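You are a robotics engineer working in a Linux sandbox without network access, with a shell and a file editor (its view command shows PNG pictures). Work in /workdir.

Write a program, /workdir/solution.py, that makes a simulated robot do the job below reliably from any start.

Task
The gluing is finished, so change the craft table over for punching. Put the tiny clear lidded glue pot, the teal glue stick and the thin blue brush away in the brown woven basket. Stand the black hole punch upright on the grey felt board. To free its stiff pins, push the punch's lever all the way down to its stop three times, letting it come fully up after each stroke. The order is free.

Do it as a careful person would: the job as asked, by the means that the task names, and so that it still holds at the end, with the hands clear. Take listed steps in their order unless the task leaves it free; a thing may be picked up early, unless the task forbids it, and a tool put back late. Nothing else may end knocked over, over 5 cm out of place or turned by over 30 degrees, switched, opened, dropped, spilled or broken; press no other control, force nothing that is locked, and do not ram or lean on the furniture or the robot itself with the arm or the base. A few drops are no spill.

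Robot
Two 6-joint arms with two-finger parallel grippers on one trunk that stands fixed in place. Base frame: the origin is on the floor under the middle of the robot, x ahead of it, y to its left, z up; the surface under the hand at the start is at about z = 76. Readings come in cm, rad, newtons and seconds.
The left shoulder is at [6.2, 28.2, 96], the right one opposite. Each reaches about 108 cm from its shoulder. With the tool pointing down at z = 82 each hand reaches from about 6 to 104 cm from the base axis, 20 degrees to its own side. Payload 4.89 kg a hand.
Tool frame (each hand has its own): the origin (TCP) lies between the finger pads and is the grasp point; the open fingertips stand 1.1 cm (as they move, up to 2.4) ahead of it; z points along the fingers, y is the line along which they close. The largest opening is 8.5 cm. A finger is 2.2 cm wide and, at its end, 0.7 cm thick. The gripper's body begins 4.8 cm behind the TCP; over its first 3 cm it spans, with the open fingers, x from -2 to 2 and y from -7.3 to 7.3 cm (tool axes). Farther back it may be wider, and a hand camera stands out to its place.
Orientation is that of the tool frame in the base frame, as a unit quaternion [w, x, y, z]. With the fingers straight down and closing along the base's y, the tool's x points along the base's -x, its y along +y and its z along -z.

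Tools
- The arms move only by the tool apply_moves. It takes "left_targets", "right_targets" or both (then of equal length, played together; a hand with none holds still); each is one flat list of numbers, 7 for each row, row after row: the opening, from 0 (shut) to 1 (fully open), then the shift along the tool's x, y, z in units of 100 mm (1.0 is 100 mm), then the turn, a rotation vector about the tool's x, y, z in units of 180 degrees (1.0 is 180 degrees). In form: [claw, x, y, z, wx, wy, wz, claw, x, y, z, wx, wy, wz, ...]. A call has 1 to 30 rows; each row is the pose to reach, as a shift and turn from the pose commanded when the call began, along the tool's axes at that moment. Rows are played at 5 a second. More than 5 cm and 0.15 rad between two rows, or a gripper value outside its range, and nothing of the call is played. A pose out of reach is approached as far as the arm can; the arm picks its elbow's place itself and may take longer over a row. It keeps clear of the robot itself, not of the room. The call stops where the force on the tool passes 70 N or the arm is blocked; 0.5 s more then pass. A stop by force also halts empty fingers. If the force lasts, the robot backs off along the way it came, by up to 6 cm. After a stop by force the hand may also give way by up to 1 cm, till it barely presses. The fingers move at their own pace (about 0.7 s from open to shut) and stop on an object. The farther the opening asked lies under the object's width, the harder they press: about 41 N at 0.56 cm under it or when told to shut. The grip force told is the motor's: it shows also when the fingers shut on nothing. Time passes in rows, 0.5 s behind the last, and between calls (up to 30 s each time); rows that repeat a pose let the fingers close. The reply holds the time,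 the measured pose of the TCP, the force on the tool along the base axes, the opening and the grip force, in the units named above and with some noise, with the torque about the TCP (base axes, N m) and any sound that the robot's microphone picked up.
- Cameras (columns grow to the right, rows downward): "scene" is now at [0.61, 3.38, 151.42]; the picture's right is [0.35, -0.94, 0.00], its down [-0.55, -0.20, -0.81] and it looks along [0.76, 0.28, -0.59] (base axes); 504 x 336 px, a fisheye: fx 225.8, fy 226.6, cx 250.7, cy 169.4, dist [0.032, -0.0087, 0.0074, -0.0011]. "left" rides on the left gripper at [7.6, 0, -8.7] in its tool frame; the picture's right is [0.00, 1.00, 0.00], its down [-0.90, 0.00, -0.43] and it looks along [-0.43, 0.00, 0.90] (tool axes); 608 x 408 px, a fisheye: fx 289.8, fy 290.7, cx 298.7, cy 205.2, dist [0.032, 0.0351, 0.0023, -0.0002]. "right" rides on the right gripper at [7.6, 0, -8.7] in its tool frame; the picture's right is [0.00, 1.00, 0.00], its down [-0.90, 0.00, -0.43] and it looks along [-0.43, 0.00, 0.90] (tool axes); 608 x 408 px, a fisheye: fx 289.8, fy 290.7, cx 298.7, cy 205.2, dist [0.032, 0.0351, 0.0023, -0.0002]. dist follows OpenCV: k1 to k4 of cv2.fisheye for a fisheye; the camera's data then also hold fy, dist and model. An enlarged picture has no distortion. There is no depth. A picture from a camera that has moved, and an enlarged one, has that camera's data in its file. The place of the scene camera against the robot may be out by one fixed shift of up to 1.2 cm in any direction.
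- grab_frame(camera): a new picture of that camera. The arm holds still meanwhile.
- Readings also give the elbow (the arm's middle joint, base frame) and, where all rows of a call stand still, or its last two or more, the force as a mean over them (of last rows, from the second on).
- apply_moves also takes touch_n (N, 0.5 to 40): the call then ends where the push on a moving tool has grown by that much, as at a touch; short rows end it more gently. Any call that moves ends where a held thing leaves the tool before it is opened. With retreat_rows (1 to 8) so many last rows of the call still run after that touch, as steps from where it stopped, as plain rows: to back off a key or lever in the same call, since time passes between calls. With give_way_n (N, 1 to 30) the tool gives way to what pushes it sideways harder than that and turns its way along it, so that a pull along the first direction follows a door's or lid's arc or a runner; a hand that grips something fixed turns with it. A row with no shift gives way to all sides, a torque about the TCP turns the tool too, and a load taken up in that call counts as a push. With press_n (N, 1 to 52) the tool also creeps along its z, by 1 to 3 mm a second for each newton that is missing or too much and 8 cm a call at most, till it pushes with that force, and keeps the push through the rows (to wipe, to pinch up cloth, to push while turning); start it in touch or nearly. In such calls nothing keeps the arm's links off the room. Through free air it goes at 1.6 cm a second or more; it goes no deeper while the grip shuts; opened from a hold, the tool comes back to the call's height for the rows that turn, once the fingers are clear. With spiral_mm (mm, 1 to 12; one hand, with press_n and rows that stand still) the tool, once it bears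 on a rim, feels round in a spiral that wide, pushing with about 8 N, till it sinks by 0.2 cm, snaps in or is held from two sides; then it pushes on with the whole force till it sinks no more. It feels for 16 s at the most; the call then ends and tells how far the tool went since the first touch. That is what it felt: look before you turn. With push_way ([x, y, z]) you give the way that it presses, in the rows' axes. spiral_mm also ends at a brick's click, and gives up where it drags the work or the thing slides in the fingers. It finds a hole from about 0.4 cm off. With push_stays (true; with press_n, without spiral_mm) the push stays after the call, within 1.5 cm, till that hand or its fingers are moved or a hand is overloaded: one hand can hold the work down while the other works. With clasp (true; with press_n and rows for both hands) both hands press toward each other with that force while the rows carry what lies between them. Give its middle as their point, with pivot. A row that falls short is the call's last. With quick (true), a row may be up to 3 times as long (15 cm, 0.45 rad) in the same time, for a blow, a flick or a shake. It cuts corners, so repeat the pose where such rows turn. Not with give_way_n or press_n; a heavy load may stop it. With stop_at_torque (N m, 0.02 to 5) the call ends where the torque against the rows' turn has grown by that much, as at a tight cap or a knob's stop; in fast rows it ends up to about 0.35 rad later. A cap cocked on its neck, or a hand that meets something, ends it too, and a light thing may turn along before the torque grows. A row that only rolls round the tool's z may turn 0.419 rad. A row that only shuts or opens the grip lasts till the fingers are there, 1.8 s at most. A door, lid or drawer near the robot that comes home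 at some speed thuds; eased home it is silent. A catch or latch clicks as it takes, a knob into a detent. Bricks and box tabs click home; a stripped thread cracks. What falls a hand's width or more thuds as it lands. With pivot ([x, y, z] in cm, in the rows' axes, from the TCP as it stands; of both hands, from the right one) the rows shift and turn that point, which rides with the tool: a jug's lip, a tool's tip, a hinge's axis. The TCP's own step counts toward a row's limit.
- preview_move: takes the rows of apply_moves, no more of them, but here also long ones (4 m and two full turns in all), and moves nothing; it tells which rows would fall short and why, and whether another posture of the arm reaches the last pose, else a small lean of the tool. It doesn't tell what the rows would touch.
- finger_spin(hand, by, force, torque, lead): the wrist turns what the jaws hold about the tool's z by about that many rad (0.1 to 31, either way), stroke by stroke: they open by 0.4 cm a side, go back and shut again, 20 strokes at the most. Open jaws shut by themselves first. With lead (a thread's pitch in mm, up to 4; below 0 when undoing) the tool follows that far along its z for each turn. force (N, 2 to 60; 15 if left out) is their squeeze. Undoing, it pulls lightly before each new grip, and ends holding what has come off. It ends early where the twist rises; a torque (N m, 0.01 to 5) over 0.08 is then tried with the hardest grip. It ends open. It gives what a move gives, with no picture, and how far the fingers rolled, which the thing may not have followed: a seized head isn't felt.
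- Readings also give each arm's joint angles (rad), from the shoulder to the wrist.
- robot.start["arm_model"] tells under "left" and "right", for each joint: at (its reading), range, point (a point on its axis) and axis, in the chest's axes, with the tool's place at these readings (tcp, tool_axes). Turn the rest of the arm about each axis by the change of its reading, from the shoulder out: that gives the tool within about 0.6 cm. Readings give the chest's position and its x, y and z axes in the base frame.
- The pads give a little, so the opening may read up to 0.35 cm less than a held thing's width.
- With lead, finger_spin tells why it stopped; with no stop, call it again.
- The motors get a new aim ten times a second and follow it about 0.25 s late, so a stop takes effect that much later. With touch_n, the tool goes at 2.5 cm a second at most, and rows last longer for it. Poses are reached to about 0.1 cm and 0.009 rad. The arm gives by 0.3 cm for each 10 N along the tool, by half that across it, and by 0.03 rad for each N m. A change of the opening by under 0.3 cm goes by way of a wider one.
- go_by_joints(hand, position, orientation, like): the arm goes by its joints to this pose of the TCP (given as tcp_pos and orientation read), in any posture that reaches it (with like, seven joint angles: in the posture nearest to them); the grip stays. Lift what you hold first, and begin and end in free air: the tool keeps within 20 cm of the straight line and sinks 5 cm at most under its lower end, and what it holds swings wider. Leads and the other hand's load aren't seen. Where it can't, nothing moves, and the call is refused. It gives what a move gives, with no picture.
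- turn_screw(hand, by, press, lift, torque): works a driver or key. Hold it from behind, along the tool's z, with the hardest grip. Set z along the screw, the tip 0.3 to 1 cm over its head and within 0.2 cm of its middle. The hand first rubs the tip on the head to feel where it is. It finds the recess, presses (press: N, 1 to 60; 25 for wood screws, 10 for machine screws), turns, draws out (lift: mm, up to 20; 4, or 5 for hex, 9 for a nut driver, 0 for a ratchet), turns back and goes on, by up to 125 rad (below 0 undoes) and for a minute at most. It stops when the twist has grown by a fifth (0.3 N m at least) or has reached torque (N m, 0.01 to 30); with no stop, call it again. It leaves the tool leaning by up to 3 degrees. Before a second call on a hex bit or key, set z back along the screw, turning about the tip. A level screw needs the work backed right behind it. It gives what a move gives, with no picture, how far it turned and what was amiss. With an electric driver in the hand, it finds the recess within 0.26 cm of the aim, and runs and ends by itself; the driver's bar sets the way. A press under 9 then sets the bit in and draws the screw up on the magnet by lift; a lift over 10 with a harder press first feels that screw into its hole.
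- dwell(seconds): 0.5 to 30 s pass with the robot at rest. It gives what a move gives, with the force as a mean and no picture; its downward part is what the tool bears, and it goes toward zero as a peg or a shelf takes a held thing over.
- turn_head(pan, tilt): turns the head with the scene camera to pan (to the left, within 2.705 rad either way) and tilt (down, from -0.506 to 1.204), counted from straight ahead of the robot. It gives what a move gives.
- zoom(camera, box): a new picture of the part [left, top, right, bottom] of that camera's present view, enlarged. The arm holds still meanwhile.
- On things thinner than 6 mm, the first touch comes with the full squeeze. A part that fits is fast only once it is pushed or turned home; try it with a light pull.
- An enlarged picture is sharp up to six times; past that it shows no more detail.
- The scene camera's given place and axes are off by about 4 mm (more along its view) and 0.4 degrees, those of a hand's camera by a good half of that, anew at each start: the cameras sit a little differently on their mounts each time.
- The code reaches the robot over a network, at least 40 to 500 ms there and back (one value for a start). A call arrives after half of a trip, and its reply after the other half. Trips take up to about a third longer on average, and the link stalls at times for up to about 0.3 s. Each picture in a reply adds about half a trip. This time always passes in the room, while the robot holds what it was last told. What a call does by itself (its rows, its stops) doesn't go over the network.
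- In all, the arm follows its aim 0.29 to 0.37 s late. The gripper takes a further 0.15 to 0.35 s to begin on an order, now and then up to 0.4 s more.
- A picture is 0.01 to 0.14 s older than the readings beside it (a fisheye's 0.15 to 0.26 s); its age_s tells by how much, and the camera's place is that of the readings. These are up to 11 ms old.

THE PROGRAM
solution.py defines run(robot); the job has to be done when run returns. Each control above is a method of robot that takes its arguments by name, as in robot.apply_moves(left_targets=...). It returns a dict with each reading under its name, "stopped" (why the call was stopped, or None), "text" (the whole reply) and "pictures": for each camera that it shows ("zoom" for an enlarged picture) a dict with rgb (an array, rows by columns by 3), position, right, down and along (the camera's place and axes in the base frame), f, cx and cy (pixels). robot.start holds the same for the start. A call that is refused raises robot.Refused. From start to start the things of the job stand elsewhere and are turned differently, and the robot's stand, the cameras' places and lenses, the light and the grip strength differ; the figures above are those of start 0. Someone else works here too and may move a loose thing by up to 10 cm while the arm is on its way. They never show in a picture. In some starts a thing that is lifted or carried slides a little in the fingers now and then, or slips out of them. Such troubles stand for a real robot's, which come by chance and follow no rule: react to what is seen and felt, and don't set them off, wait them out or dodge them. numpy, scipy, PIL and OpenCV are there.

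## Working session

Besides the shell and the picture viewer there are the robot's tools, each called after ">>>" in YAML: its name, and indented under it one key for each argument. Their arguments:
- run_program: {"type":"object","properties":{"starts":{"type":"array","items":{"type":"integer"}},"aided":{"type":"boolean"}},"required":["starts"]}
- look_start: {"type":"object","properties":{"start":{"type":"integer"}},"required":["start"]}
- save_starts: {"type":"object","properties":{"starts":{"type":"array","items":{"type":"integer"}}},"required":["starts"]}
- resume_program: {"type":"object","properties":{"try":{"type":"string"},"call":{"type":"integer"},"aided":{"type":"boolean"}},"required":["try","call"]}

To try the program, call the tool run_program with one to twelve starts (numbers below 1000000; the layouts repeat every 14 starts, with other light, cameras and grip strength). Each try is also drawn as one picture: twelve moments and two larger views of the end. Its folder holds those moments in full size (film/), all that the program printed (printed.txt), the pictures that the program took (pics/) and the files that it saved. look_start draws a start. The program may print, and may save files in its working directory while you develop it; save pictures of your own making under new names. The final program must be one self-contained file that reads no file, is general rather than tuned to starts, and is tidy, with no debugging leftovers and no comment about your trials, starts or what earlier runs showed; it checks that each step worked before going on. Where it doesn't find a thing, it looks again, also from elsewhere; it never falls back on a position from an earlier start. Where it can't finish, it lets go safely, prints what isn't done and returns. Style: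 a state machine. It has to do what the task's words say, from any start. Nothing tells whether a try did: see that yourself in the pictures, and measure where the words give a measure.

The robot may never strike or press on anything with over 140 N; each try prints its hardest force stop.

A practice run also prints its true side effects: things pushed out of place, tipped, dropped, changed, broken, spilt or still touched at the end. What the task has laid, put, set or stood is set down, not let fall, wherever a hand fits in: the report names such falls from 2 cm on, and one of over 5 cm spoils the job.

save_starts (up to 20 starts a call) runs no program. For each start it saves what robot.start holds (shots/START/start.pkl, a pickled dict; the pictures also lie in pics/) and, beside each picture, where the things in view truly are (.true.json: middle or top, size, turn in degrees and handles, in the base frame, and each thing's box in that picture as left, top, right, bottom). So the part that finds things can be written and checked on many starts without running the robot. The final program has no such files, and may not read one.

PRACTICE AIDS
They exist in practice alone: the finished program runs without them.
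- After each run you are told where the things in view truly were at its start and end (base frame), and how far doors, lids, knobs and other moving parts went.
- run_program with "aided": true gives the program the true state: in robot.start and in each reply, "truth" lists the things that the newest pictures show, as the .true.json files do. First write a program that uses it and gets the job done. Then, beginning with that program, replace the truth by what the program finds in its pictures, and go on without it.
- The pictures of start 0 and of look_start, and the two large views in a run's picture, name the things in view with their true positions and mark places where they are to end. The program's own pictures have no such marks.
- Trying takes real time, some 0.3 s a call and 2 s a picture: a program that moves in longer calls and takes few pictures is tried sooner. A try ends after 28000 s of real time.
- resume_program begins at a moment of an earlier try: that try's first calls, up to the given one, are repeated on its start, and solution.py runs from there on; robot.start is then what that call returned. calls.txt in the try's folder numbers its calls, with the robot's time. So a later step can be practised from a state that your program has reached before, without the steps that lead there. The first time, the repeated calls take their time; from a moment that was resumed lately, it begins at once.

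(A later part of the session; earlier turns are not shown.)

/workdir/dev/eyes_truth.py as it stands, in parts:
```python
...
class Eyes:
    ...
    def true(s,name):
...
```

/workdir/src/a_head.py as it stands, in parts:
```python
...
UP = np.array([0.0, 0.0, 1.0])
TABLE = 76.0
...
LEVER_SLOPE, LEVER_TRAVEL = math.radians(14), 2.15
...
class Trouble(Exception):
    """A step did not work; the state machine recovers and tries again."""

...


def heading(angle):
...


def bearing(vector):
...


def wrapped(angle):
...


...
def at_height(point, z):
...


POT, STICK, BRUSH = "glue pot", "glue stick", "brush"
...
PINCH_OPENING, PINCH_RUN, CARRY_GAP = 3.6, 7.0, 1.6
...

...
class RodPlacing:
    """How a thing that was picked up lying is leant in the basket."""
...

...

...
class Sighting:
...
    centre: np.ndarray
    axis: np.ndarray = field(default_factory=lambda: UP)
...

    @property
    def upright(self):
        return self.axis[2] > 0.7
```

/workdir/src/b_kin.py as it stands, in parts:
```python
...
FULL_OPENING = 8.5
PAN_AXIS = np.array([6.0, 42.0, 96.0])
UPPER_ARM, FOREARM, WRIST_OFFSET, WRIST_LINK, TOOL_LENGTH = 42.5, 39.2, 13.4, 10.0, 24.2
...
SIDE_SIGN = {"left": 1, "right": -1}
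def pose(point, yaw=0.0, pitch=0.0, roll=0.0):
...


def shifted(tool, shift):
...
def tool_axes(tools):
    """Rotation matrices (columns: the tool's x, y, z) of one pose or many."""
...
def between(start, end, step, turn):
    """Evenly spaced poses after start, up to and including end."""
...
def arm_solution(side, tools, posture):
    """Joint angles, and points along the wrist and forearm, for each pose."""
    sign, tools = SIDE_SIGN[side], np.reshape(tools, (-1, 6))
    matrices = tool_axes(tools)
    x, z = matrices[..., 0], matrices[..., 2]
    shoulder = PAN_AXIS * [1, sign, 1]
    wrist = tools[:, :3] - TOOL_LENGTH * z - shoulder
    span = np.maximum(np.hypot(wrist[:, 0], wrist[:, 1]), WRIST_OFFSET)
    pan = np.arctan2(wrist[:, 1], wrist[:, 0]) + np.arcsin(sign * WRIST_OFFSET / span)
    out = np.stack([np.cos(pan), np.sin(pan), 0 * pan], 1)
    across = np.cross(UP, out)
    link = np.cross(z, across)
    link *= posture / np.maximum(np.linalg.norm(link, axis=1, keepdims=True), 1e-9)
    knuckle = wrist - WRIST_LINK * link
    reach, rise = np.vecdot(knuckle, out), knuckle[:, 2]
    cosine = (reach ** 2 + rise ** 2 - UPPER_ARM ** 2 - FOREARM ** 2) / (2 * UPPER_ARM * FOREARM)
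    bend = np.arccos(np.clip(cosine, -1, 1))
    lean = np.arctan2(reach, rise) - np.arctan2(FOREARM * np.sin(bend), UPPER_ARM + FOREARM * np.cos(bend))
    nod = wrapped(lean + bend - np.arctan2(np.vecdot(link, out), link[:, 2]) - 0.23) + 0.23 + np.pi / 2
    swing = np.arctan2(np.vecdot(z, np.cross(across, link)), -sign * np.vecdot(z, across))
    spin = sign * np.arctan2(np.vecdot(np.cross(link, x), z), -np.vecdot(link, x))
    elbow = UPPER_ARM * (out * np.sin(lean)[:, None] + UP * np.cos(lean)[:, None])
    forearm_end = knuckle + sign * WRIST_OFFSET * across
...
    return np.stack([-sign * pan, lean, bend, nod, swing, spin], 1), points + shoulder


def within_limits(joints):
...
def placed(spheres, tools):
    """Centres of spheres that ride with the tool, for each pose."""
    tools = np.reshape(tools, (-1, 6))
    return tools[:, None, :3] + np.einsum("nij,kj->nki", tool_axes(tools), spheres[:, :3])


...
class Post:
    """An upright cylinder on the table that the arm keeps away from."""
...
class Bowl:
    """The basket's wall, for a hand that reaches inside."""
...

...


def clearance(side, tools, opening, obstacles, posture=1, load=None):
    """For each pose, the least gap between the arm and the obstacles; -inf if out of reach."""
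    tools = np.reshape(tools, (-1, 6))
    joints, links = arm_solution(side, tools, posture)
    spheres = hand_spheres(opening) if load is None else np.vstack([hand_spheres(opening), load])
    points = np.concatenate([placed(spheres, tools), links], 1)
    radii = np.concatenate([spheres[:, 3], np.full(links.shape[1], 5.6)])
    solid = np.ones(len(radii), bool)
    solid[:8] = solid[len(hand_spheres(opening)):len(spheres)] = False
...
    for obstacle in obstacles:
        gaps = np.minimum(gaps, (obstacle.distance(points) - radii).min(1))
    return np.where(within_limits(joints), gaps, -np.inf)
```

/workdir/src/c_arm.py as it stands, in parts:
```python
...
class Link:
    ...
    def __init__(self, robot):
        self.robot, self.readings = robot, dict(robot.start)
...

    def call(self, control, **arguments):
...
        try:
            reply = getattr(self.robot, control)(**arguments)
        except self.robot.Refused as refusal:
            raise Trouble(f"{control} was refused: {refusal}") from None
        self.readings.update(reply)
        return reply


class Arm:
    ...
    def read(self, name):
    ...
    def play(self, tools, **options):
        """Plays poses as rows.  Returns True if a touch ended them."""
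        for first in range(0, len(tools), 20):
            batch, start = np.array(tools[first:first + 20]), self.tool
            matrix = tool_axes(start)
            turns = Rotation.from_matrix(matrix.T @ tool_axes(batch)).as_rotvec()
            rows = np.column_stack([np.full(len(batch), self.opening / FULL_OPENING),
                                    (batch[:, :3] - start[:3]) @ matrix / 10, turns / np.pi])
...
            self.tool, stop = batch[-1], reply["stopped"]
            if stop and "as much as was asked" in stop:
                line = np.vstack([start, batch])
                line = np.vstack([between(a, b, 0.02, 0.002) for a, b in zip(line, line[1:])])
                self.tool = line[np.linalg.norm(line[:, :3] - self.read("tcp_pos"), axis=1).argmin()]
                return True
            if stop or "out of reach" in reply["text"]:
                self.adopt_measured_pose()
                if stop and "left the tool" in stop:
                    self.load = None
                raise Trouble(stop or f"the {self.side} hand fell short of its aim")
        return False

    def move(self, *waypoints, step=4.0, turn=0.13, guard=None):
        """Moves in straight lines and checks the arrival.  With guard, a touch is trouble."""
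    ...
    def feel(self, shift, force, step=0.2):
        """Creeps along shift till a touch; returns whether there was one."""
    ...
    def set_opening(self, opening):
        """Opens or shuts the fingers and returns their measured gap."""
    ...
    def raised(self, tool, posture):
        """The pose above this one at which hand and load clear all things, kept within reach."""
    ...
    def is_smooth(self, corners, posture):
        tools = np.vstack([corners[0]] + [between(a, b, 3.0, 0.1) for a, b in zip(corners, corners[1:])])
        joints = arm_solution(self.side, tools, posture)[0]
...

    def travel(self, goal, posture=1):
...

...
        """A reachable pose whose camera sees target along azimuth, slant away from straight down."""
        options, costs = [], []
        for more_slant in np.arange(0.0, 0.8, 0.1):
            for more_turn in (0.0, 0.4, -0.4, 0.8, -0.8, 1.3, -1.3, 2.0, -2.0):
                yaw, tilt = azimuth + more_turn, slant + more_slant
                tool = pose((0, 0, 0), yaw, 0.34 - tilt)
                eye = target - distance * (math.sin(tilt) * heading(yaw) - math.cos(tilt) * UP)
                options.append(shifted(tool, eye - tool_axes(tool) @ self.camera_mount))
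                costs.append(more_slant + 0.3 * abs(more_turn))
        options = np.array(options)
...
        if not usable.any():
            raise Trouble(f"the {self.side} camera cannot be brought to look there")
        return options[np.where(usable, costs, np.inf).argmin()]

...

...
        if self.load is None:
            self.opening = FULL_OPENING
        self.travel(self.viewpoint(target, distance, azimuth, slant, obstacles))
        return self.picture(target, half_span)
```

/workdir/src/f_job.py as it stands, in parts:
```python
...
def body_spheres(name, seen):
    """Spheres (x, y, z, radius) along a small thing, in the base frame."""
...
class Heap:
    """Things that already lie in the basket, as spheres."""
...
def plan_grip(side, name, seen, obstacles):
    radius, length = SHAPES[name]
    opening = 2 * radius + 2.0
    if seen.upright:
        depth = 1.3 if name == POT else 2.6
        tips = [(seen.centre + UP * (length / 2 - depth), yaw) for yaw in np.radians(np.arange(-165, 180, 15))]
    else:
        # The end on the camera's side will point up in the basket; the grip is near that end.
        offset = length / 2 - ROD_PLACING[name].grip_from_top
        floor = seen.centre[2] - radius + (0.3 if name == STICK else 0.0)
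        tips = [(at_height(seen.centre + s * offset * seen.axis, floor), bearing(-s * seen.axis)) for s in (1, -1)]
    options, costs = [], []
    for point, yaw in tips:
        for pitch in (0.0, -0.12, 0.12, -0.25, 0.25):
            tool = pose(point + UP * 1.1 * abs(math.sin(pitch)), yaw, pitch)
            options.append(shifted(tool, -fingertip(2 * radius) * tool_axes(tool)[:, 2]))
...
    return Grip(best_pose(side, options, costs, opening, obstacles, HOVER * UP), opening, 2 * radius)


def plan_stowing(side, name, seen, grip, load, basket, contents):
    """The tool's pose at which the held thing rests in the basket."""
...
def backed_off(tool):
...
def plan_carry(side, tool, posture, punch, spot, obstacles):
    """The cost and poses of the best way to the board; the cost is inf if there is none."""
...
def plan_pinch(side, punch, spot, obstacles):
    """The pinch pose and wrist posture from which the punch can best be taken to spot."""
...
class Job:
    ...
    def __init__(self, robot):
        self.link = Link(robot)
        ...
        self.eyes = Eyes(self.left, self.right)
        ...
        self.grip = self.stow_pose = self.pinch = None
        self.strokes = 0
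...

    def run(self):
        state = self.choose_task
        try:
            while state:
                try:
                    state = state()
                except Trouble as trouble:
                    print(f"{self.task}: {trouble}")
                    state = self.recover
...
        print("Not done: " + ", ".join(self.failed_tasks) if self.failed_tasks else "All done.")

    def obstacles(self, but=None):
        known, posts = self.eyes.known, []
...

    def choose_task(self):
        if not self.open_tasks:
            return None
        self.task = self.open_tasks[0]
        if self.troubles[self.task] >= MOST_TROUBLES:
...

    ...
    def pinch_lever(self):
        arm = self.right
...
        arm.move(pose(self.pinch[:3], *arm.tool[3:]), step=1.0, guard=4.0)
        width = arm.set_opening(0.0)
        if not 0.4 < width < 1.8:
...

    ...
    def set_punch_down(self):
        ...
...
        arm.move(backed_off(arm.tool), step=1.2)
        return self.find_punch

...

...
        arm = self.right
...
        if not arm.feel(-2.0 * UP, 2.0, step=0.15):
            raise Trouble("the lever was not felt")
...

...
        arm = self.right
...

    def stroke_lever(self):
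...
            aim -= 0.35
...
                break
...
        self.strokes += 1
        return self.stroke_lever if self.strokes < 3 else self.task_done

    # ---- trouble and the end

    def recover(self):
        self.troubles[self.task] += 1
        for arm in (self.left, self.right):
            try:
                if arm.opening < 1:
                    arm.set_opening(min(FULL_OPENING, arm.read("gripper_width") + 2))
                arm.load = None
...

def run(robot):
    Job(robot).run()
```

```bash
cd /workdir; python3 - <<'E'
import re
def sub(path,old,new,cnt=1):
    s=open(path).read(); assert old in s,(path,old); open(path,'w').write(s.replace(old,new,cnt))
# head
sub('src/a_head.py','''class Slipped(Trouble):
    """The held thing has left the fingers."""
''','''class OutOfCalls(Exception):
    """The job has taken so long that it is given up."""
''')
sub('src/a_head.py','MOST_TROUBLES = 6','MOST_TROUBLES, MOST_CALLS = 6, 700')
sub('src/a_head.py','''    clutter: object = lambda self, yaw=0: 0.0
''','''    clutter: np.ndarray = field(default_factory=lambda: np.zeros((0, 3)))   # points on small things beside it
''')
sub('src/a_head.py','''axis runs along it; for the punch, toward the lever's free end."""''','''axis runs along it: to the cap, the bristles, the lever's free end."""''')
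sub('src/a_head.py','RodPlacing(4.6, math.radians(48), 4.0)','RodPlacing(5.0, math.radians(46), 4.0)')
# kinematics
sub('src/b_kin.py','''    points = np.stack([knuckle, forearm_end, 0.75 * forearm_end + 0.25 * elbow, (forearm_end + elbow) / 2], 1)
''','''    points = np.stack([knuckle, forearm_end, 0.75 * forearm_end + 0.25 * elbow, (forearm_end + elbow) / 2, elbow], 1)
''')
sub('src/b_kin.py','''def clearance(side,''','''def body_gap(side, tools, elbows):
    """For each pose, how far the wrist stays off the robot's trunk, shoulders and upper arm."""
    wrists = tools[:, :3] - TOOL_LENGTH * tool_axes(tools)[..., 2]
    own, other = PAN_AXIS * [1, SIDE_SIGN[side], 1], PAN_AXIS * [1, -SIDE_SIGN[side], 1]
    gaps = [np.linalg.norm(wrists[:, :2] - centre[:2], axis=1) - reach
            for centre, reach in ((own, 20.0), (other, 30.0), (np.zeros(2), 19.0))]
    upper_arm = elbows - own
    share = np.clip(np.vecdot(wrists - own, upper_arm) / UPPER_ARM ** 2, 0, 1)
    gaps.append(np.linalg.norm(wrists - own - share[:, None] * upper_arm, axis=1) - 19.5)
    return np.min(gaps + [wrists[:, 0] - 8.0], 0)


def clearance(side,''')
sub('src/b_kin.py','''    joints, links = arm_solution(side, tools, posture)
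    spheres''','''    tools = np.reshape(tools, (-1, 6))
    joints, links = arm_solution(side, tools, posture)
    spheres''')
sub('src/b_kin.py','''    gaps = (points[:, solid, 2] - radii[solid] - TABLE).min(1)
''','''    gaps = np.minimum((points[:, solid, 2] - radii[solid] - TABLE).min(1), body_gap(side, tools, links[:, -1]))
''')
# arm
sub('src/c_arm.py','''        self.robot, self.readings = robot, dict(robot.start)

    def call(self, control, **arguments):
        try:''','''        self.robot, self.readings = robot, dict(robot.start)
        self.calls_left = MOST_CALLS

    def call(self, control, **arguments):
        self.calls_left -= 1
        if self.calls_left < 0:
            raise OutOfCalls
        try:''')
sub('src/c_arm.py','''            reply = self.link.call("apply_moves", **{f"{self.side}_targets": rows.ravel().tolist()}, **options)
''','''            targets = {f"{self.side}_targets": rows.ravel().tolist()}
            if np.abs(batch - start).max() > 1.0 or np.abs(turns).max() > 0.05:
                shortfall = self.link.call("preview_move", **targets).get(f"{self.side} hand would fall short")
                if shortfall:
                    raise Trouble(f"the {self.side} hand would fall short: {shortfall}")
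            reply = self.link.call("apply_moves", **targets, **options)
''')
sub('src/c_arm.py','''                if stop and "left the tool" in stop:
                    raise Slipped("it slipped out of the fingers")
''','''                if stop and "left the tool" in stop:
                    self.load = None
''')
sub('src/c_arm.py','''        joints = arm_solution(self.side, tools, posture)[0]
        return within_limits(joints[1:]).all() and np.abs(np.diff(joints, axis=0)).max() < 0.6
''','''        joints = arm_solution(self.side, tools, posture)[0]
        return clearance(self.side, tools[1:], 0, [], posture).min() > 0 and np.abs(np.diff(joints, axis=0)).max() < 0.6
''')
sub('src/c_arm.py','''        usable = within_limits(arm_solution(self.side, options, 1)[0]) & (options[:, 2] > TABLE + 12)
''','''        usable = (clearance(self.side, options, FULL_OPENING, obstacles) > 3) & (options[:, 2] > TABLE + 12)
''')
sub('src/c_arm.py','def viewpoint(self, target, distance, azimuth=0.0, slant=0.0):','def viewpoint(self, target, distance, azimuth, slant, obstacles):')
sub('src/c_arm.py','''    def look(self, target, half_span, distance, azimuth=0.0, slant=0.0):''','''    def look(self, target, half_span, distance, azimuth=0.0, slant=0.0, obstacles=()):''')
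sub('src/c_arm.py','self.viewpoint(target, distance, azimuth, slant))','self.viewpoint(target, distance, azimuth, slant, obstacles))')
# job
s=open('src/f_job.py').read()
a=s.index('    def run(self):'); b=s.index('    def obstacles(')
s=s[:a]+'''    def run(self):
        state = self.choose_task
        try:
            while state:
                try:
                    state = state()
                except Trouble as trouble:
                    print(f"{self.task}: {trouble}")
                    state = self.recover
        except OutOfCalls:
            self.failed_tasks += self.open_tasks
        self.link.calls_left = 60
        self.withdraw()
        print("Not done: " + ", ".join(self.failed_tasks) if self.failed_tasks else "All done.")

'''+s[b:]
s=s.replace('''            return self.finish
''','''            return None
''')
s=s.replace('raise Slipped(','raise Trouble(')
s=s.replace('''            arm.move(pose(at_height(arm.tool, arm.read("tcp_pos")[2] + 0.05), *arm.tool[3:]))
''','')
s=s.replace('''        tips = [(at_height(seen.centre + s * offset * seen.axis, floor), bearing(-s * seen.axis)) for s in (1, -1)]
''','''        tips = [(at_height(seen.centre + s * offset * seen.axis, floor), bearing(-s * seen.axis)) for s in (1, -1)]
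''')
s=s.replace('''            costs.append(0.3 * abs(yaw) + 12 * abs(pitch) + seen.clutter(yaw))
''','''            beside = np.abs((seen.clutter - point) @ tool_axes(tool))
            in_the_way = np.count_nonzero((beside[:, 0] < 1.3) & (beside[:, 1] < opening / 2 + 0.9))
            wrong_end = not seen.upright and (point - seen.centre) @ seen.axis < 0
            costs.append(0.3 * abs(yaw) + 12 * abs(pitch) + 3 * in_the_way / (len(beside) + 20) + 5 * wrong_end)
''')
a=s.index('    def stroke_lever(self):'); b=s.index('def run(robot):')
s=s[:a]+'''    def lever_height(self):
        """Touches the lever lightly and returns the TCP's height there."""
        arm = self.right
        arm.move(shifted(self.push, 0.8 * UP), step=1.0, guard=4.0 if arm.tool[2] > self.push[2] + 1.5 else None)
        if not arm.feel(-2.0 * UP, 2.0, step=0.15):
            raise Trouble("the lever was not felt")
        return arm.read("tcp_pos")[2]

    def push_to(self, z):
        """Aims the TCP at height z; returns the force and the height that it comes to."""
        arm = self.right
        goal = pose(at_height(arm.tool, z), *arm.tool[3:])
        arm.play([*between(arm.tool, goal, 0.45, 1.0), goal, goal])
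        return arm.read("mean force")[2], arm.read("tcp_pos")[2]

    def stroke_lever(self):
        top = self.lever_height()
        aim = top - LEVER_TRAVEL - 1.0
        force, height = self.push_to(aim)
        while force < 55:
            aim -= 0.35
            earlier_force, earlier_height = force, height
            force, height = self.push_to(aim)
            print('   stroke', round(top - self.push[2], 2), round(top - height, 2), earlier_force, force, round(earlier_height - height, 2))
            if force > 25 and earlier_height - height < 0.08 or aim < top - 6:
                break
        self.right.move(shifted(self.push, 0.8 * UP), step=0.6)
        self.strokes += 1
        return self.stroke_lever if self.strokes < 3 else self.task_done

    # ---- trouble and the end

    def recover(self):
        self.troubles[self.task] += 1
        for arm in (self.left, self.right):
            try:
                if arm.opening < 1:
                    arm.set_opening(min(FULL_OPENING, arm.read("gripper_width") + 2))
                arm.load = None
                if abs(arm.tool[5]) > 0.5 and self.pinching:
                    self.pinching = False
                    arm.move(backed_off(arm.tool), step=1.2)
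                arm.move(arm.raised(arm.tool, arm.posture), step=2.0)
            except Trouble as trouble:
                print(f"while backing off: {trouble}")
        return self.choose_task

    def withdraw(self):
        try:
            self.right.move(self.right.raised(self.right.tool, self.right.posture))
        except (Trouble, OutOfCalls) as trouble:
            print(f"while withdrawing: {trouble}")


'''+s[b:]
s=s.replace('''        self.strokes = 0
''','''        self.strokes = 0
        self.pinching = False
''',1)
s=s.replace('''        arm.move(pose(self.pinch[:3], *arm.tool[3:]), step=1.0, guard=4.0)
''','''        self.pinching = True
        arm.move(pose(self.pinch[:3], *arm.tool[3:]), step=1.0, guard=4.0)
''')
s=s.replace('''        arm.move(backed_off(arm.tool), step=1.2)
        return self.find_punch''','''        self.pinching = False
        arm.move(backed_off(arm.tool), step=1.2)
        return self.find_punch''')
open('src/f_job.py','w').write(s)
E
cat > dev/plantest.py <<'E'
import json,time,sys
for f in ('a_head','b_kin','f_job'): exec(open(f'/workdir/src/{f}.py').read())
np.set_printoptions(precision=2,suppress=True)
def truth(s):
    T={}
    for c in ['scene','left','right']:
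        for t in json.load(open(f'/workdir/shots/{s}/pics/000_{c}.true.json'))['things']:
            if 'top' not in t: T[t['name']]=t
    return T
rng=np.random.default_rng(0)
for s in range(14):
    T=truth(s); pot=np.array(T['glue pot']['centre']); board=at_height(pot-[35.1,33.2,0],77.2)
    B=at_height(T['woven basket']['centre'],76); obs=[Post(B,13,90.6)]
    pu=Sighting(at_height(T['hole punch']['centre'],76),heading(math.radians(T['hole punch']['yaw']-90)))
    t0=time.time(); t,po=plan_pinch('right',pu,board,obs); c,way=plan_carry('right',t,po,pu,board,obs)
    out=f"{s} front {math.degrees(bearing(pu.axis)):.0f} post {po} swing {math.degrees(wrapped(bearing(-tool_axes(t)[:,2])-bearing(pu.axis))):.0f} turn {math.degrees(way[-1,3]-way[0,3]):.0f} cost {c:.1f} t {time.time()-t0:.1f}"
    cont=np.zeros((0,4))
    for n,k in((POT,'glue pot'),(STICK,'glue stick'),(BRUSH,'glue brush')):
        se=Sighting(np.array(T[k]['centre']),UP if n!=BRUSH else heading(math.radians(32)))
        o=obs+([Post(np.array(T['glue stick']['centre']),1.3,85.7)] if n==POT else [])
        g=plan_grip('left',n,se,o); sp=body_spheres(n,se); load=np.column_stack([(sp[:,:3]-g.tool[:3])@tool_axes(g.tool),sp[:,3]])
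        st=plan_stowing('left',n,se,g,load,B,cont)
        gap=clearance('left',st,g.width+1,[Bowl(B)]+([Heap(cont)] if len(cont) else []))[0]
        cont=np.vstack([cont,np.column_stack([placed(load,st)[0],load[:,3]])])
        out+=f" | {g.tool[3:5]} {st[3]:.1f} {gap:.1f}"
    bad=0
    for i in range(12):
        d=heading(rng.uniform(0,6.3))*rng.uniform(3,10); p2=Sighting(pu.centre+d,heading(bearing(pu.axis)+rng.uniform(-.4,.4)))
        if p2.centre[0]<board[0]-11: continue
        try: plan_pinch('right',p2,board,obs)
        except Trouble: bad+=1; out+=f' BAD{p2.centre[:2]}{math.degrees(bearing(p2.axis)):.0f}'
    print(out)
E
timeout 560 python3 dev/plantest.py
```

```text
0 front 171 post -1 swing 0 turn 30 cost 0.5 t 0.1 | [0. 0.] 0.0 0.9 | [0. 0.] 0.0 2.5 | [-2.58  0.  ] -2.1 1.3
1 front 17 post 1 swing 0 turn -30 cost 0.5 t 0.1 | [0. 0.] 0.0 0.9 | [0. 0.] 0.0 2.5 | [-2.58  0.  ] -2.1 1.3
2 front -10 post 1 swing -35 turn 0 cost 0.2 t 0.2 | [0. 0.] 0.0 0.9 | [0. 0.] 0.0 2.5 | [-2.58  0.12] -2.1 -0.3
3 front 67 post 1 swing 0 turn -75 cost 1.8 t 0.2 | [0. 0.] 0.0 1.0 | [0. 0.] 0.0 2.5 | [-2.58  0.  ] -2.1 1.3
4 front -21 post 1 swing -0 turn -15 cost 0.3 t 0.1 | [0. 0.] 0.0 1.0 | [0. 0.] 0.0 2.5 | [-2.58  0.  ] -2.1 1.3
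5 front 125 post -1 swing -0 turn 75 cost 1.6 t 0.3 | [0. 0.] 0.0 1.0 | [0. 0.] 0.0 2.5 | [-2.58  0.  ] -2.1 1.3
6 front 41 post 1 swing 0 turn -75 cost 1.3 t 0.1 | [0. 0.] 0.0 1.0 | [0.79 0.  ] 0.0 2.5 | [-2.58  0.  ] -2.1 1.3
7 front 112 post 1 swing 0 turn 15 cost 0.8 t 0.1 | [0. 0.] 0.0 1.0 | [0. 0.] 0.0 2.5 | [-2.58  0.  ] -2.1 1.3
8 front 162 post -1 swing -18 turn 15 cost 0.7 t 0.1 | [0. 0.] 0.0 1.0 | [0. 0.] 0.0 2.5 | [-2.58  0.  ] -2.1 1.3
9 front 80 post 1 swing 0 turn 60 cost 1.8 t 0.3 | [0. 0.] 0.0 0.9 | [-1.05  0.  ] 0.0 2.5 | [-2.58  0.  ] -2.1 1.3
10 front 29 post 1 swing 0 turn -60 cost 1.0 t 0.1 | [0. 0.] 0.0 1.0 | [0. 0.] 0.0 2.5 | [-2.58  0.  ] -2.1 1.3
11 front -151 post 1 swing 0 turn 60 cost 1.8 t 0.1 | [0. 0.] 0.0 0.9 | [0. 0.] 0.0 2.5 | [-2.58  0.  ] -2.1 1.3
12 front 40 post 1 swing 0 turn -45 cost 0.8 t 0.1 | [0. 0.] 0.0 0.9 | [0. 0.] 0.0 2.5 | [-2.58  0.  ] -2.1 1.3
13 front 42 post 1 swing -0 turn -75 cost 1.3 t 0.1 | [0. 0.] 0.0 1.0 | [0. 0.] 0.0 2.5 | [-2.58  0.  ] -2.1 1.3
```

```bash
cd /workdir; ls -la . src dev runs; wc -l src/* dev/*.py
```

```text
.:
total 40
drwxr-xr-x  8 agent agent 4096 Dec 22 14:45 .
drwxr-xr-x 22 root  root  4096 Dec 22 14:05 ..
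drwxr-xr-x  2 agent agent 4096 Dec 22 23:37 dev
drwxr-xr-x  2 agent agent 4096 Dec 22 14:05 pics
drwxr-xr-x 10 agent agent 4096 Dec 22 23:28 runs
drwxr-xr-x 16 agent agent 4096 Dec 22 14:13 shots
-rw-r--r--  1 agent agent 5913 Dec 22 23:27 solution.py
drwxr-xr-x  2 agent agent 4096 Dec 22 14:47 src
drwxr-xr-x  3 agent agent 4096 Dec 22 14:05 start0

dev:
total 21916
drwxr-xr-x 2 agent agent    4096 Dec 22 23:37 .
drwxr-xr-x 8 agent agent    4096 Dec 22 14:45 ..
-rw-r--r-- 1 agent agent    2329 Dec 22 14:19 a1.py
-rw-r--r-- 1 agent agent    4429 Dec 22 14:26 core0.py
-rw-r--r-- 1 agent agent    1665 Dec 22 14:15 ex1.py
-rw-r--r-- 1 agent agent    2101 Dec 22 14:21 ex2.py
-rw-r--r-- 1 agent agent    1981 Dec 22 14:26 ex3.py
-rw-r--r-- 1 agent agent    3732 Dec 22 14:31 ex4.py
-rw-r--r-- 1 agent agent     642 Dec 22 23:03 ex5.py
-rw-r--r-- 1 agent agent    1484 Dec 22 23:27 ex6.py
-rw-r--r-- 1 agent agent    3396 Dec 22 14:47 eyes_truth.py
-rw-r--r-- 1 agent agent    1386 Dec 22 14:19 geo.py
-rw-r--r-- 1 agent agent    3353 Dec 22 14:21 lib.py
-rw-r--r-- 1 agent agent 3756093 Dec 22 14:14 m0.png
-rw-r--r-- 1 agent agent 3872666 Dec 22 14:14 m1.png
-rw-r--r-- 1 agent agent 3739718 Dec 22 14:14 m2.png
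-rw-r--r-- 1 agent agent 3859023 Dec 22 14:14 m3.png
-rw-r--r-- 1 agent agent 2647325 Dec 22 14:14 m4.png
-rw-r--r-- 1 agent agent     398 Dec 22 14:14 mont.py
-rw-r--r-- 1 agent agent    2063 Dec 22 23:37 plantest.py
-rw-r--r-- 1 agent agent     628 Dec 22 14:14 summ.py
-rw-r--r-- 1 agent agent  884774 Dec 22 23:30 t.png
-rw-r--r-- 1 agent agent 3584946 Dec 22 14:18 t2.png
-rw-r--r-- 1 agent agent     769 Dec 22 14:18 tile.py

runs:
total 40
drwxr-xr-x 10 agent agent 4096 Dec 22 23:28 .
drwxr-xr-x  8 agent agent 4096 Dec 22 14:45 ..
drwxr-xr-x  4 agent agent 4096 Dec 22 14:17 002_start0
drwxr-xr-x  4 agent agent 4096 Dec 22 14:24 003_start0
drwxr-xr-x  4 agent agent 4096 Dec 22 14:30 004_start0
drwxr-xr-x  4 agent agent 4096 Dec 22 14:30 004_start1
drwxr-xr-x  4 agent agent 4096 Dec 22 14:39 005_start0
drwxr-xr-x  4 agent agent 4096 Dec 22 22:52 006_start0
drwxr-xr-x  4 agent agent 4096 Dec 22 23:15 007_start0
drwxr-xr-x  4 agent agent 4096 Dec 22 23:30 008_start0

src:
total 56
drwxr-xr-x 2 agent agent  4096 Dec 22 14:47 .
drwxr-xr-x 8 agent agent  4096 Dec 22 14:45 ..
-rw-r--r-- 1 agent agent  2908 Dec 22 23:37 a_head.py
-rw-r--r-- 1 agent agent  7235 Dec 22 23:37 b_kin.py
-rw-r--r-- 1 agent agent  9851 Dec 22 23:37 c_arm.py
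-rw-r--r-- 1 agent agent  1019 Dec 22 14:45 d_view.py
-rw-r--r-- 1 agent agent 18079 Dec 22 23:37 f_job.py
   90 src/a_head.py
  148 src/b_kin.py
  186 src/c_arm.py
   23 src/d_view.py
  398 src/f_job.py
   33 dev/a1.py
   72 dev/core0.py
   34 dev/ex1.py
   46 dev/ex2.py
   38 dev/ex3.py
   58 dev/ex4.py
   11 dev/ex5.py
   25 dev/ex6.py
   63 dev/eyes_truth.py
   27 dev/geo.py
   63 dev/lib.py
   11 dev/mont.py
   32 dev/plantest.py
   12 dev/summ.py
   15 dev/tile.py
 1385 total
```

```bash
cd /workdir; cat src/a_head.py src/b_kin.py
```

```text
"""Change the craft table over from gluing to punching.

The left hand sets the glue pot, the glue stick and the brush down in the basket.  The right
hand pinches the punch by its lever, stands it on the felt board and strokes the lever.
Lengths are in cm, angles in rad, forces in N; places are in the base frame.
"""
import math
from dataclasses import dataclass, field

import cv2
import numpy as np
from scipy import ndimage, optimize
from scipy.spatial.transform import Rotation

UP = np.array([0.0, 0.0, 1.0])
TABLE = 76.0
CRUISE = TABLE + 17.5            # whatever travels above this height clears all things

BASKET_RIM_HEIGHT, BASKET_RIM_OUTER, BASKET_RIM_INNER = 13.7, 10.4, 8.85
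BASKET_TOP, BASKET_HANDLE_REACH, BASKET_FLOOR = 14.6, 13.0, 0.7
BASKET_WALL = np.array([(0.0, 0.7), (4.4, 0.7), (7.0, 3.1), (7.8, 4.3), (8.85, 8.0), (8.85, 14.3),
                        (10.4, 14.3)])   # (radius, height) along the inside
BOARD_SIZE, BOARD_HEIGHT = np.array([30.0, 19.0]), 1.2
POT_RADIUS, POT_HEIGHT = 1.1, 2.1
STICK_RADIUS, STICK_LENGTH, STICK_CAP = 1.23, 9.7, 4.3
BRUSH_RADIUS, BRUSH_LENGTH, BRUSH_HANDLE = 0.25, 18.6, 15.5
LEVER_SLOPE, LEVER_TRAVEL = math.radians(14), 2.15
LEVER_PINCH = (3.9, 6.9)         # (ahead of the punch's middle, above its foot)
LEVER_PUSH = (3.2, 7.35)


class Trouble(Exception):
    """A step did not work; the state machine recovers and tries again."""


class OutOfCalls(Exception):
    """The job has taken so long that it is given up."""


def heading(angle):
    return np.array([math.cos(angle), math.sin(angle), 0.0])


def bearing(vector):
    return math.atan2(vector[1], vector[0])


def wrapped(angle):
    return (angle + np.pi) % (2 * np.pi) - np.pi


def level_distance(a, b):
    return math.hypot(a[0] - b[0], a[1] - b[1])


def at_height(point, z):
    return np.array([point[0], point[1], z], float)


POT, STICK, BRUSH = "glue pot", "glue stick", "brush"
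BASKET, BOARD, PUNCH, LEVER = "basket", "felt board", "hole punch", "lever strokes"
SHAPES = {POT: (POT_RADIUS, POT_HEIGHT), STICK: (STICK_RADIUS, STICK_LENGTH), BRUSH: (BRUSH_RADIUS, BRUSH_LENGTH)}

HOVER, RELEASE_GAP = 6.0, 1.0
PINCH_OPENING, PINCH_RUN, CARRY_GAP = 3.6, 7.0, 1.6
MOST_TROUBLES, MOST_CALLS = 6, 700


@dataclass
class RodPlacing:
    """How a thing that was picked up lying is leant in the basket."""
    grip_from_top: float
    incline: float
    foot_from_middle: float


ROD_PLACING = {STICK: RodPlacing(2.8, math.radians(35), -0.3), BRUSH: RodPlacing(5.0, math.radians(46), 4.0)}


@dataclass
class Sighting:
    """Where a thing is.  axis runs along it: to the cap, the bristles, the lever's free end."""
    centre: np.ndarray
    axis: np.ndarray = field(default_factory=lambda: UP)
    clutter: np.ndarray = field(default_factory=lambda: np.zeros((0, 3)))   # points on small things beside it

    @property
    def upright(self):
        return self.axis[2] > 0.7


# ---------------------------------------------------------------------------- arm geometry
# A pose is [x, y, z, yaw, pitch, roll].  With all angles 0 the fingers point down and the
# camera is on the robot's side; positive pitch swings the fingers toward the camera's side.

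FULL_OPENING = 8.5
PAN_AXIS = np.array([6.0, 42.0, 96.0])
UPPER_ARM, FOREARM, WRIST_OFFSET, WRIST_LINK, TOOL_LENGTH = 42.5, 39.2, 13.4, 10.0, 24.2
JOINT_LOW = np.array([-2.9, -1.6, 0.22, -1.08, -2.93, -2.9])
JOINT_HIGH = np.array([2.9, 1.9, 2.8, 4.7, 2.93, 2.9])
SIDE_SIGN = {"left": 1, "right": -1}


def pose(point, yaw=0.0, pitch=0.0, roll=0.0):
    return np.array([*point, yaw, pitch, roll], float)


def shifted(tool, shift):
    return tool + np.array([*shift, 0.0, 0.0, 0.0])


def tool_axes(tools):
    """Rotation matrices (columns: the tool's x, y, z) of one pose or many."""
    angles = np.reshape(tools, (-1, 6))[:, 3:] + [0.0, np.pi, 0.0]
    return Rotation.from_euler("ZYX", angles).as_matrix().reshape(np.shape(tools)[:-1] + (3, 3))


def pose_from_axes(point, matrix):
    yaw, pitch, roll = Rotation.from_matrix(matrix * [-1, 1, -1]).as_euler("ZYX")
    return pose(point, yaw, pitch, -roll)


def fingertip(opening):
    """How far the fingertips stand ahead of the TCP."""
    return math.sqrt(5.7 ** 2 - (opening / 2 - 0.6) ** 2) - 3.27


def between(start, end, step, turn):
    """Evenly spaced poses after start, up to and including end."""
    change = end - start
    count = max(1, math.ceil(np.linalg.norm(change[:3]) / step), math.ceil(np.abs(change[3:]).sum() / turn))
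    return start + change * (np.arange(1, count + 1) / count)[:, None]


def arm_solution(side, tools, posture):
    """Joint angles, and points along the wrist and forearm, for each pose."""
    sign, tools = SIDE_SIGN[side], np.reshape(tools, (-1, 6))
    matrices = tool_axes(tools)
    x, z = matrices[..., 0], matrices[..., 2]
    shoulder = PAN_AXIS * [1, sign, 1]
    wrist = tools[:, :3] - TOOL_LENGTH * z - shoulder
    span = np.maximum(np.hypot(wrist[:, 0], wrist[:, 1]), WRIST_OFFSET)
    pan = np.arctan2(wrist[:, 1], wrist[:, 0]) + np.arcsin(sign * WRIST_OFFSET / span)
    out = np.stack([np.cos(pan), np.sin(pan), 0 * pan], 1)
    across = np.cross(UP, out)
    link = np.cross(z, across)
    link *= posture / np.maximum(np.linalg.norm(link, axis=1, keepdims=True), 1e-9)
    knuckle = wrist - WRIST_LINK * link
    reach, rise = np.vecdot(knuckle, out), knuckle[:, 2]
    cosine = (reach ** 2 + rise ** 2 - UPPER_ARM ** 2 - FOREARM ** 2) / (2 * UPPER_ARM * FOREARM)
    bend = np.arccos(np.clip(cosine, -1, 1))
    lean = np.arctan2(reach, rise) - np.arctan2(FOREARM * np.sin(bend), UPPER_ARM + FOREARM * np.cos(bend))
    nod = wrapped(lean + bend - np.arctan2(np.vecdot(link, out), link[:, 2]) - 0.23) + 0.23 + np.pi / 2
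    swing = np.arctan2(np.vecdot(z, np.cross(across, link)), -sign * np.vecdot(z, across))
    spin = sign * np.arctan2(np.vecdot(np.cross(link, x), z), -np.vecdot(link, x))
    elbow = UPPER_ARM * (out * np.sin(lean)[:, None] + UP * np.cos(lean)[:, None])
    forearm_end = knuckle + sign * WRIST_OFFSET * across
    points = np.stack([knuckle, forearm_end, 0.75 * forearm_end + 0.25 * elbow, (forearm_end + elbow) / 2, elbow], 1)
    return np.stack([-sign * pan, lean, bend, nod, swing, spin], 1), points + shoulder


def within_limits(joints):
    return np.all((joints > JOINT_LOW) & (joints < JOINT_HIGH) & ((np.abs(joints) > 0.2) | (np.arange(6) != 4)), -1)


def hand_spheres(opening):
    """Spheres (x, y, z, radius) that cover the hand; the first eight are the fingers."""
    half, tip = opening / 2, fingertip(opening)
    knuckle = 5.0 + 0.11 * opening
    fingers = [(x, s * (half + 0.4), tip - back, 0.55) for s in (1, -1) for x in (0.55, -0.55) for back in (0.55, 1.8)]
    linkage = [(0, s * y, z, r) for s in (1, -1) for y, z, r in (
        (half + 1.2, tip - 4.0, 1.5), ((half + 1.2 + knuckle) / 2, -4.0, 1.5), (knuckle, -6.3, 1.3), (2.0, -7.5, 2.3))]
    housing = [(0, 0, z, 3.9) for z in (-12, -15, -18, -21)] + [(0, 0, -TOOL_LENGTH, 5.6)]
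    fittings = [(8.1, 0, -10.0, 1.8), (5.3, 0, -11.4, 1.0), (-4.2, 0, -9.5, 1.6), (-4.2, 0, -11.0, 1.6)]
    return np.array(fingers + linkage + housing + fittings, float)


def placed(spheres, tools):
    """Centres of spheres that ride with the tool, for each pose."""
    tools = np.reshape(tools, (-1, 6))
    return tools[:, None, :3] + np.einsum("nij,kj->nki", tool_axes(tools), spheres[:, :3])


@dataclass
class Post:
    """An upright cylinder on the table that the arm keeps away from."""
    centre: np.ndarray
    radius: float
    top: float

    def distance(self, points):
        outward = np.linalg.norm(points[..., :2] - self.centre[:2], axis=-1) - self.radius
        upward = points[..., 2] - self.top
        inside = np.minimum(np.maximum(outward, upward), 0)
        return np.hypot(np.maximum(outward, 0), np.maximum(upward, 0)) + inside


@dataclass
class Bowl:
    """The basket's wall, for a hand that reaches inside."""
    centre: np.ndarray

    def distance(self, points):
        radius = np.linalg.norm(points[..., :2] - self.centre[:2], axis=-1)
        section = np.stack([radius, points[..., 2] - TABLE], -1)[..., None, :]
        start, stretch = BASKET_WALL[1:-1], np.diff(BASKET_WALL[1:], axis=0)
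        share = np.clip(np.vecdot(section - start, stretch) / np.vecdot(stretch, stretch), 0, 1)
        gap = np.linalg.norm(section - start - share[..., None] * stretch, axis=-1).min(-1)
        beneath = section[..., 0, 1] < np.interp(radius, *BASKET_WALL.T)
        return np.where(beneath & (radius > BASKET_WALL[1, 0]), -gap, gap)


def body_gap(side, tools, elbows):
    """For each pose, how far the wrist stays off the robot's trunk, shoulders and upper arm."""
    wrists = tools[:, :3] - TOOL_LENGTH * tool_axes(tools)[..., 2]
    own, other = PAN_AXIS * [1, SIDE_SIGN[side], 1], PAN_AXIS * [1, -SIDE_SIGN[side], 1]
    gaps = [np.linalg.norm(wrists[:, :2] - centre[:2], axis=1) - reach
            for centre, reach in ((own, 20.0), (other, 30.0), (np.zeros(2), 19.0))]
    upper_arm = elbows - own
    share = np.clip(np.vecdot(wrists - own, upper_arm) / UPPER_ARM ** 2, 0, 1)
    gaps.append(np.linalg.norm(wrists - own - share[:, None] * upper_arm, axis=1) - 19.5)
    return np.min(gaps + [wrists[:, 0] - 8.0], 0)


def clearance(side, tools, opening, obstacles, posture=1, load=None):
    """For each pose, the least gap between the arm and the obstacles; -inf if out of reach."""
    tools = np.reshape(tools, (-1, 6))
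    joints, links = arm_solution(side, tools, posture)
    spheres = hand_spheres(opening) if load is None else np.vstack([hand_spheres(opening), load])
    points = np.concatenate([placed(spheres, tools), links], 1)
    radii = np.concatenate([spheres[:, 3], np.full(links.shape[1], 5.6)])
    solid = np.ones(len(radii), bool)
    solid[:8] = solid[len(hand_spheres(opening)):len(spheres)] = False
    gaps = np.minimum((points[:, solid, 2] - radii[solid] - TABLE).min(1), body_gap(side, tools, links[:, -1]))
    for obstacle in obstacles:
        gaps = np.minimum(gaps, (obstacle.distance(points) - radii).min(1))
    return np.where(within_limits(joints), gaps, -np.inf)
```

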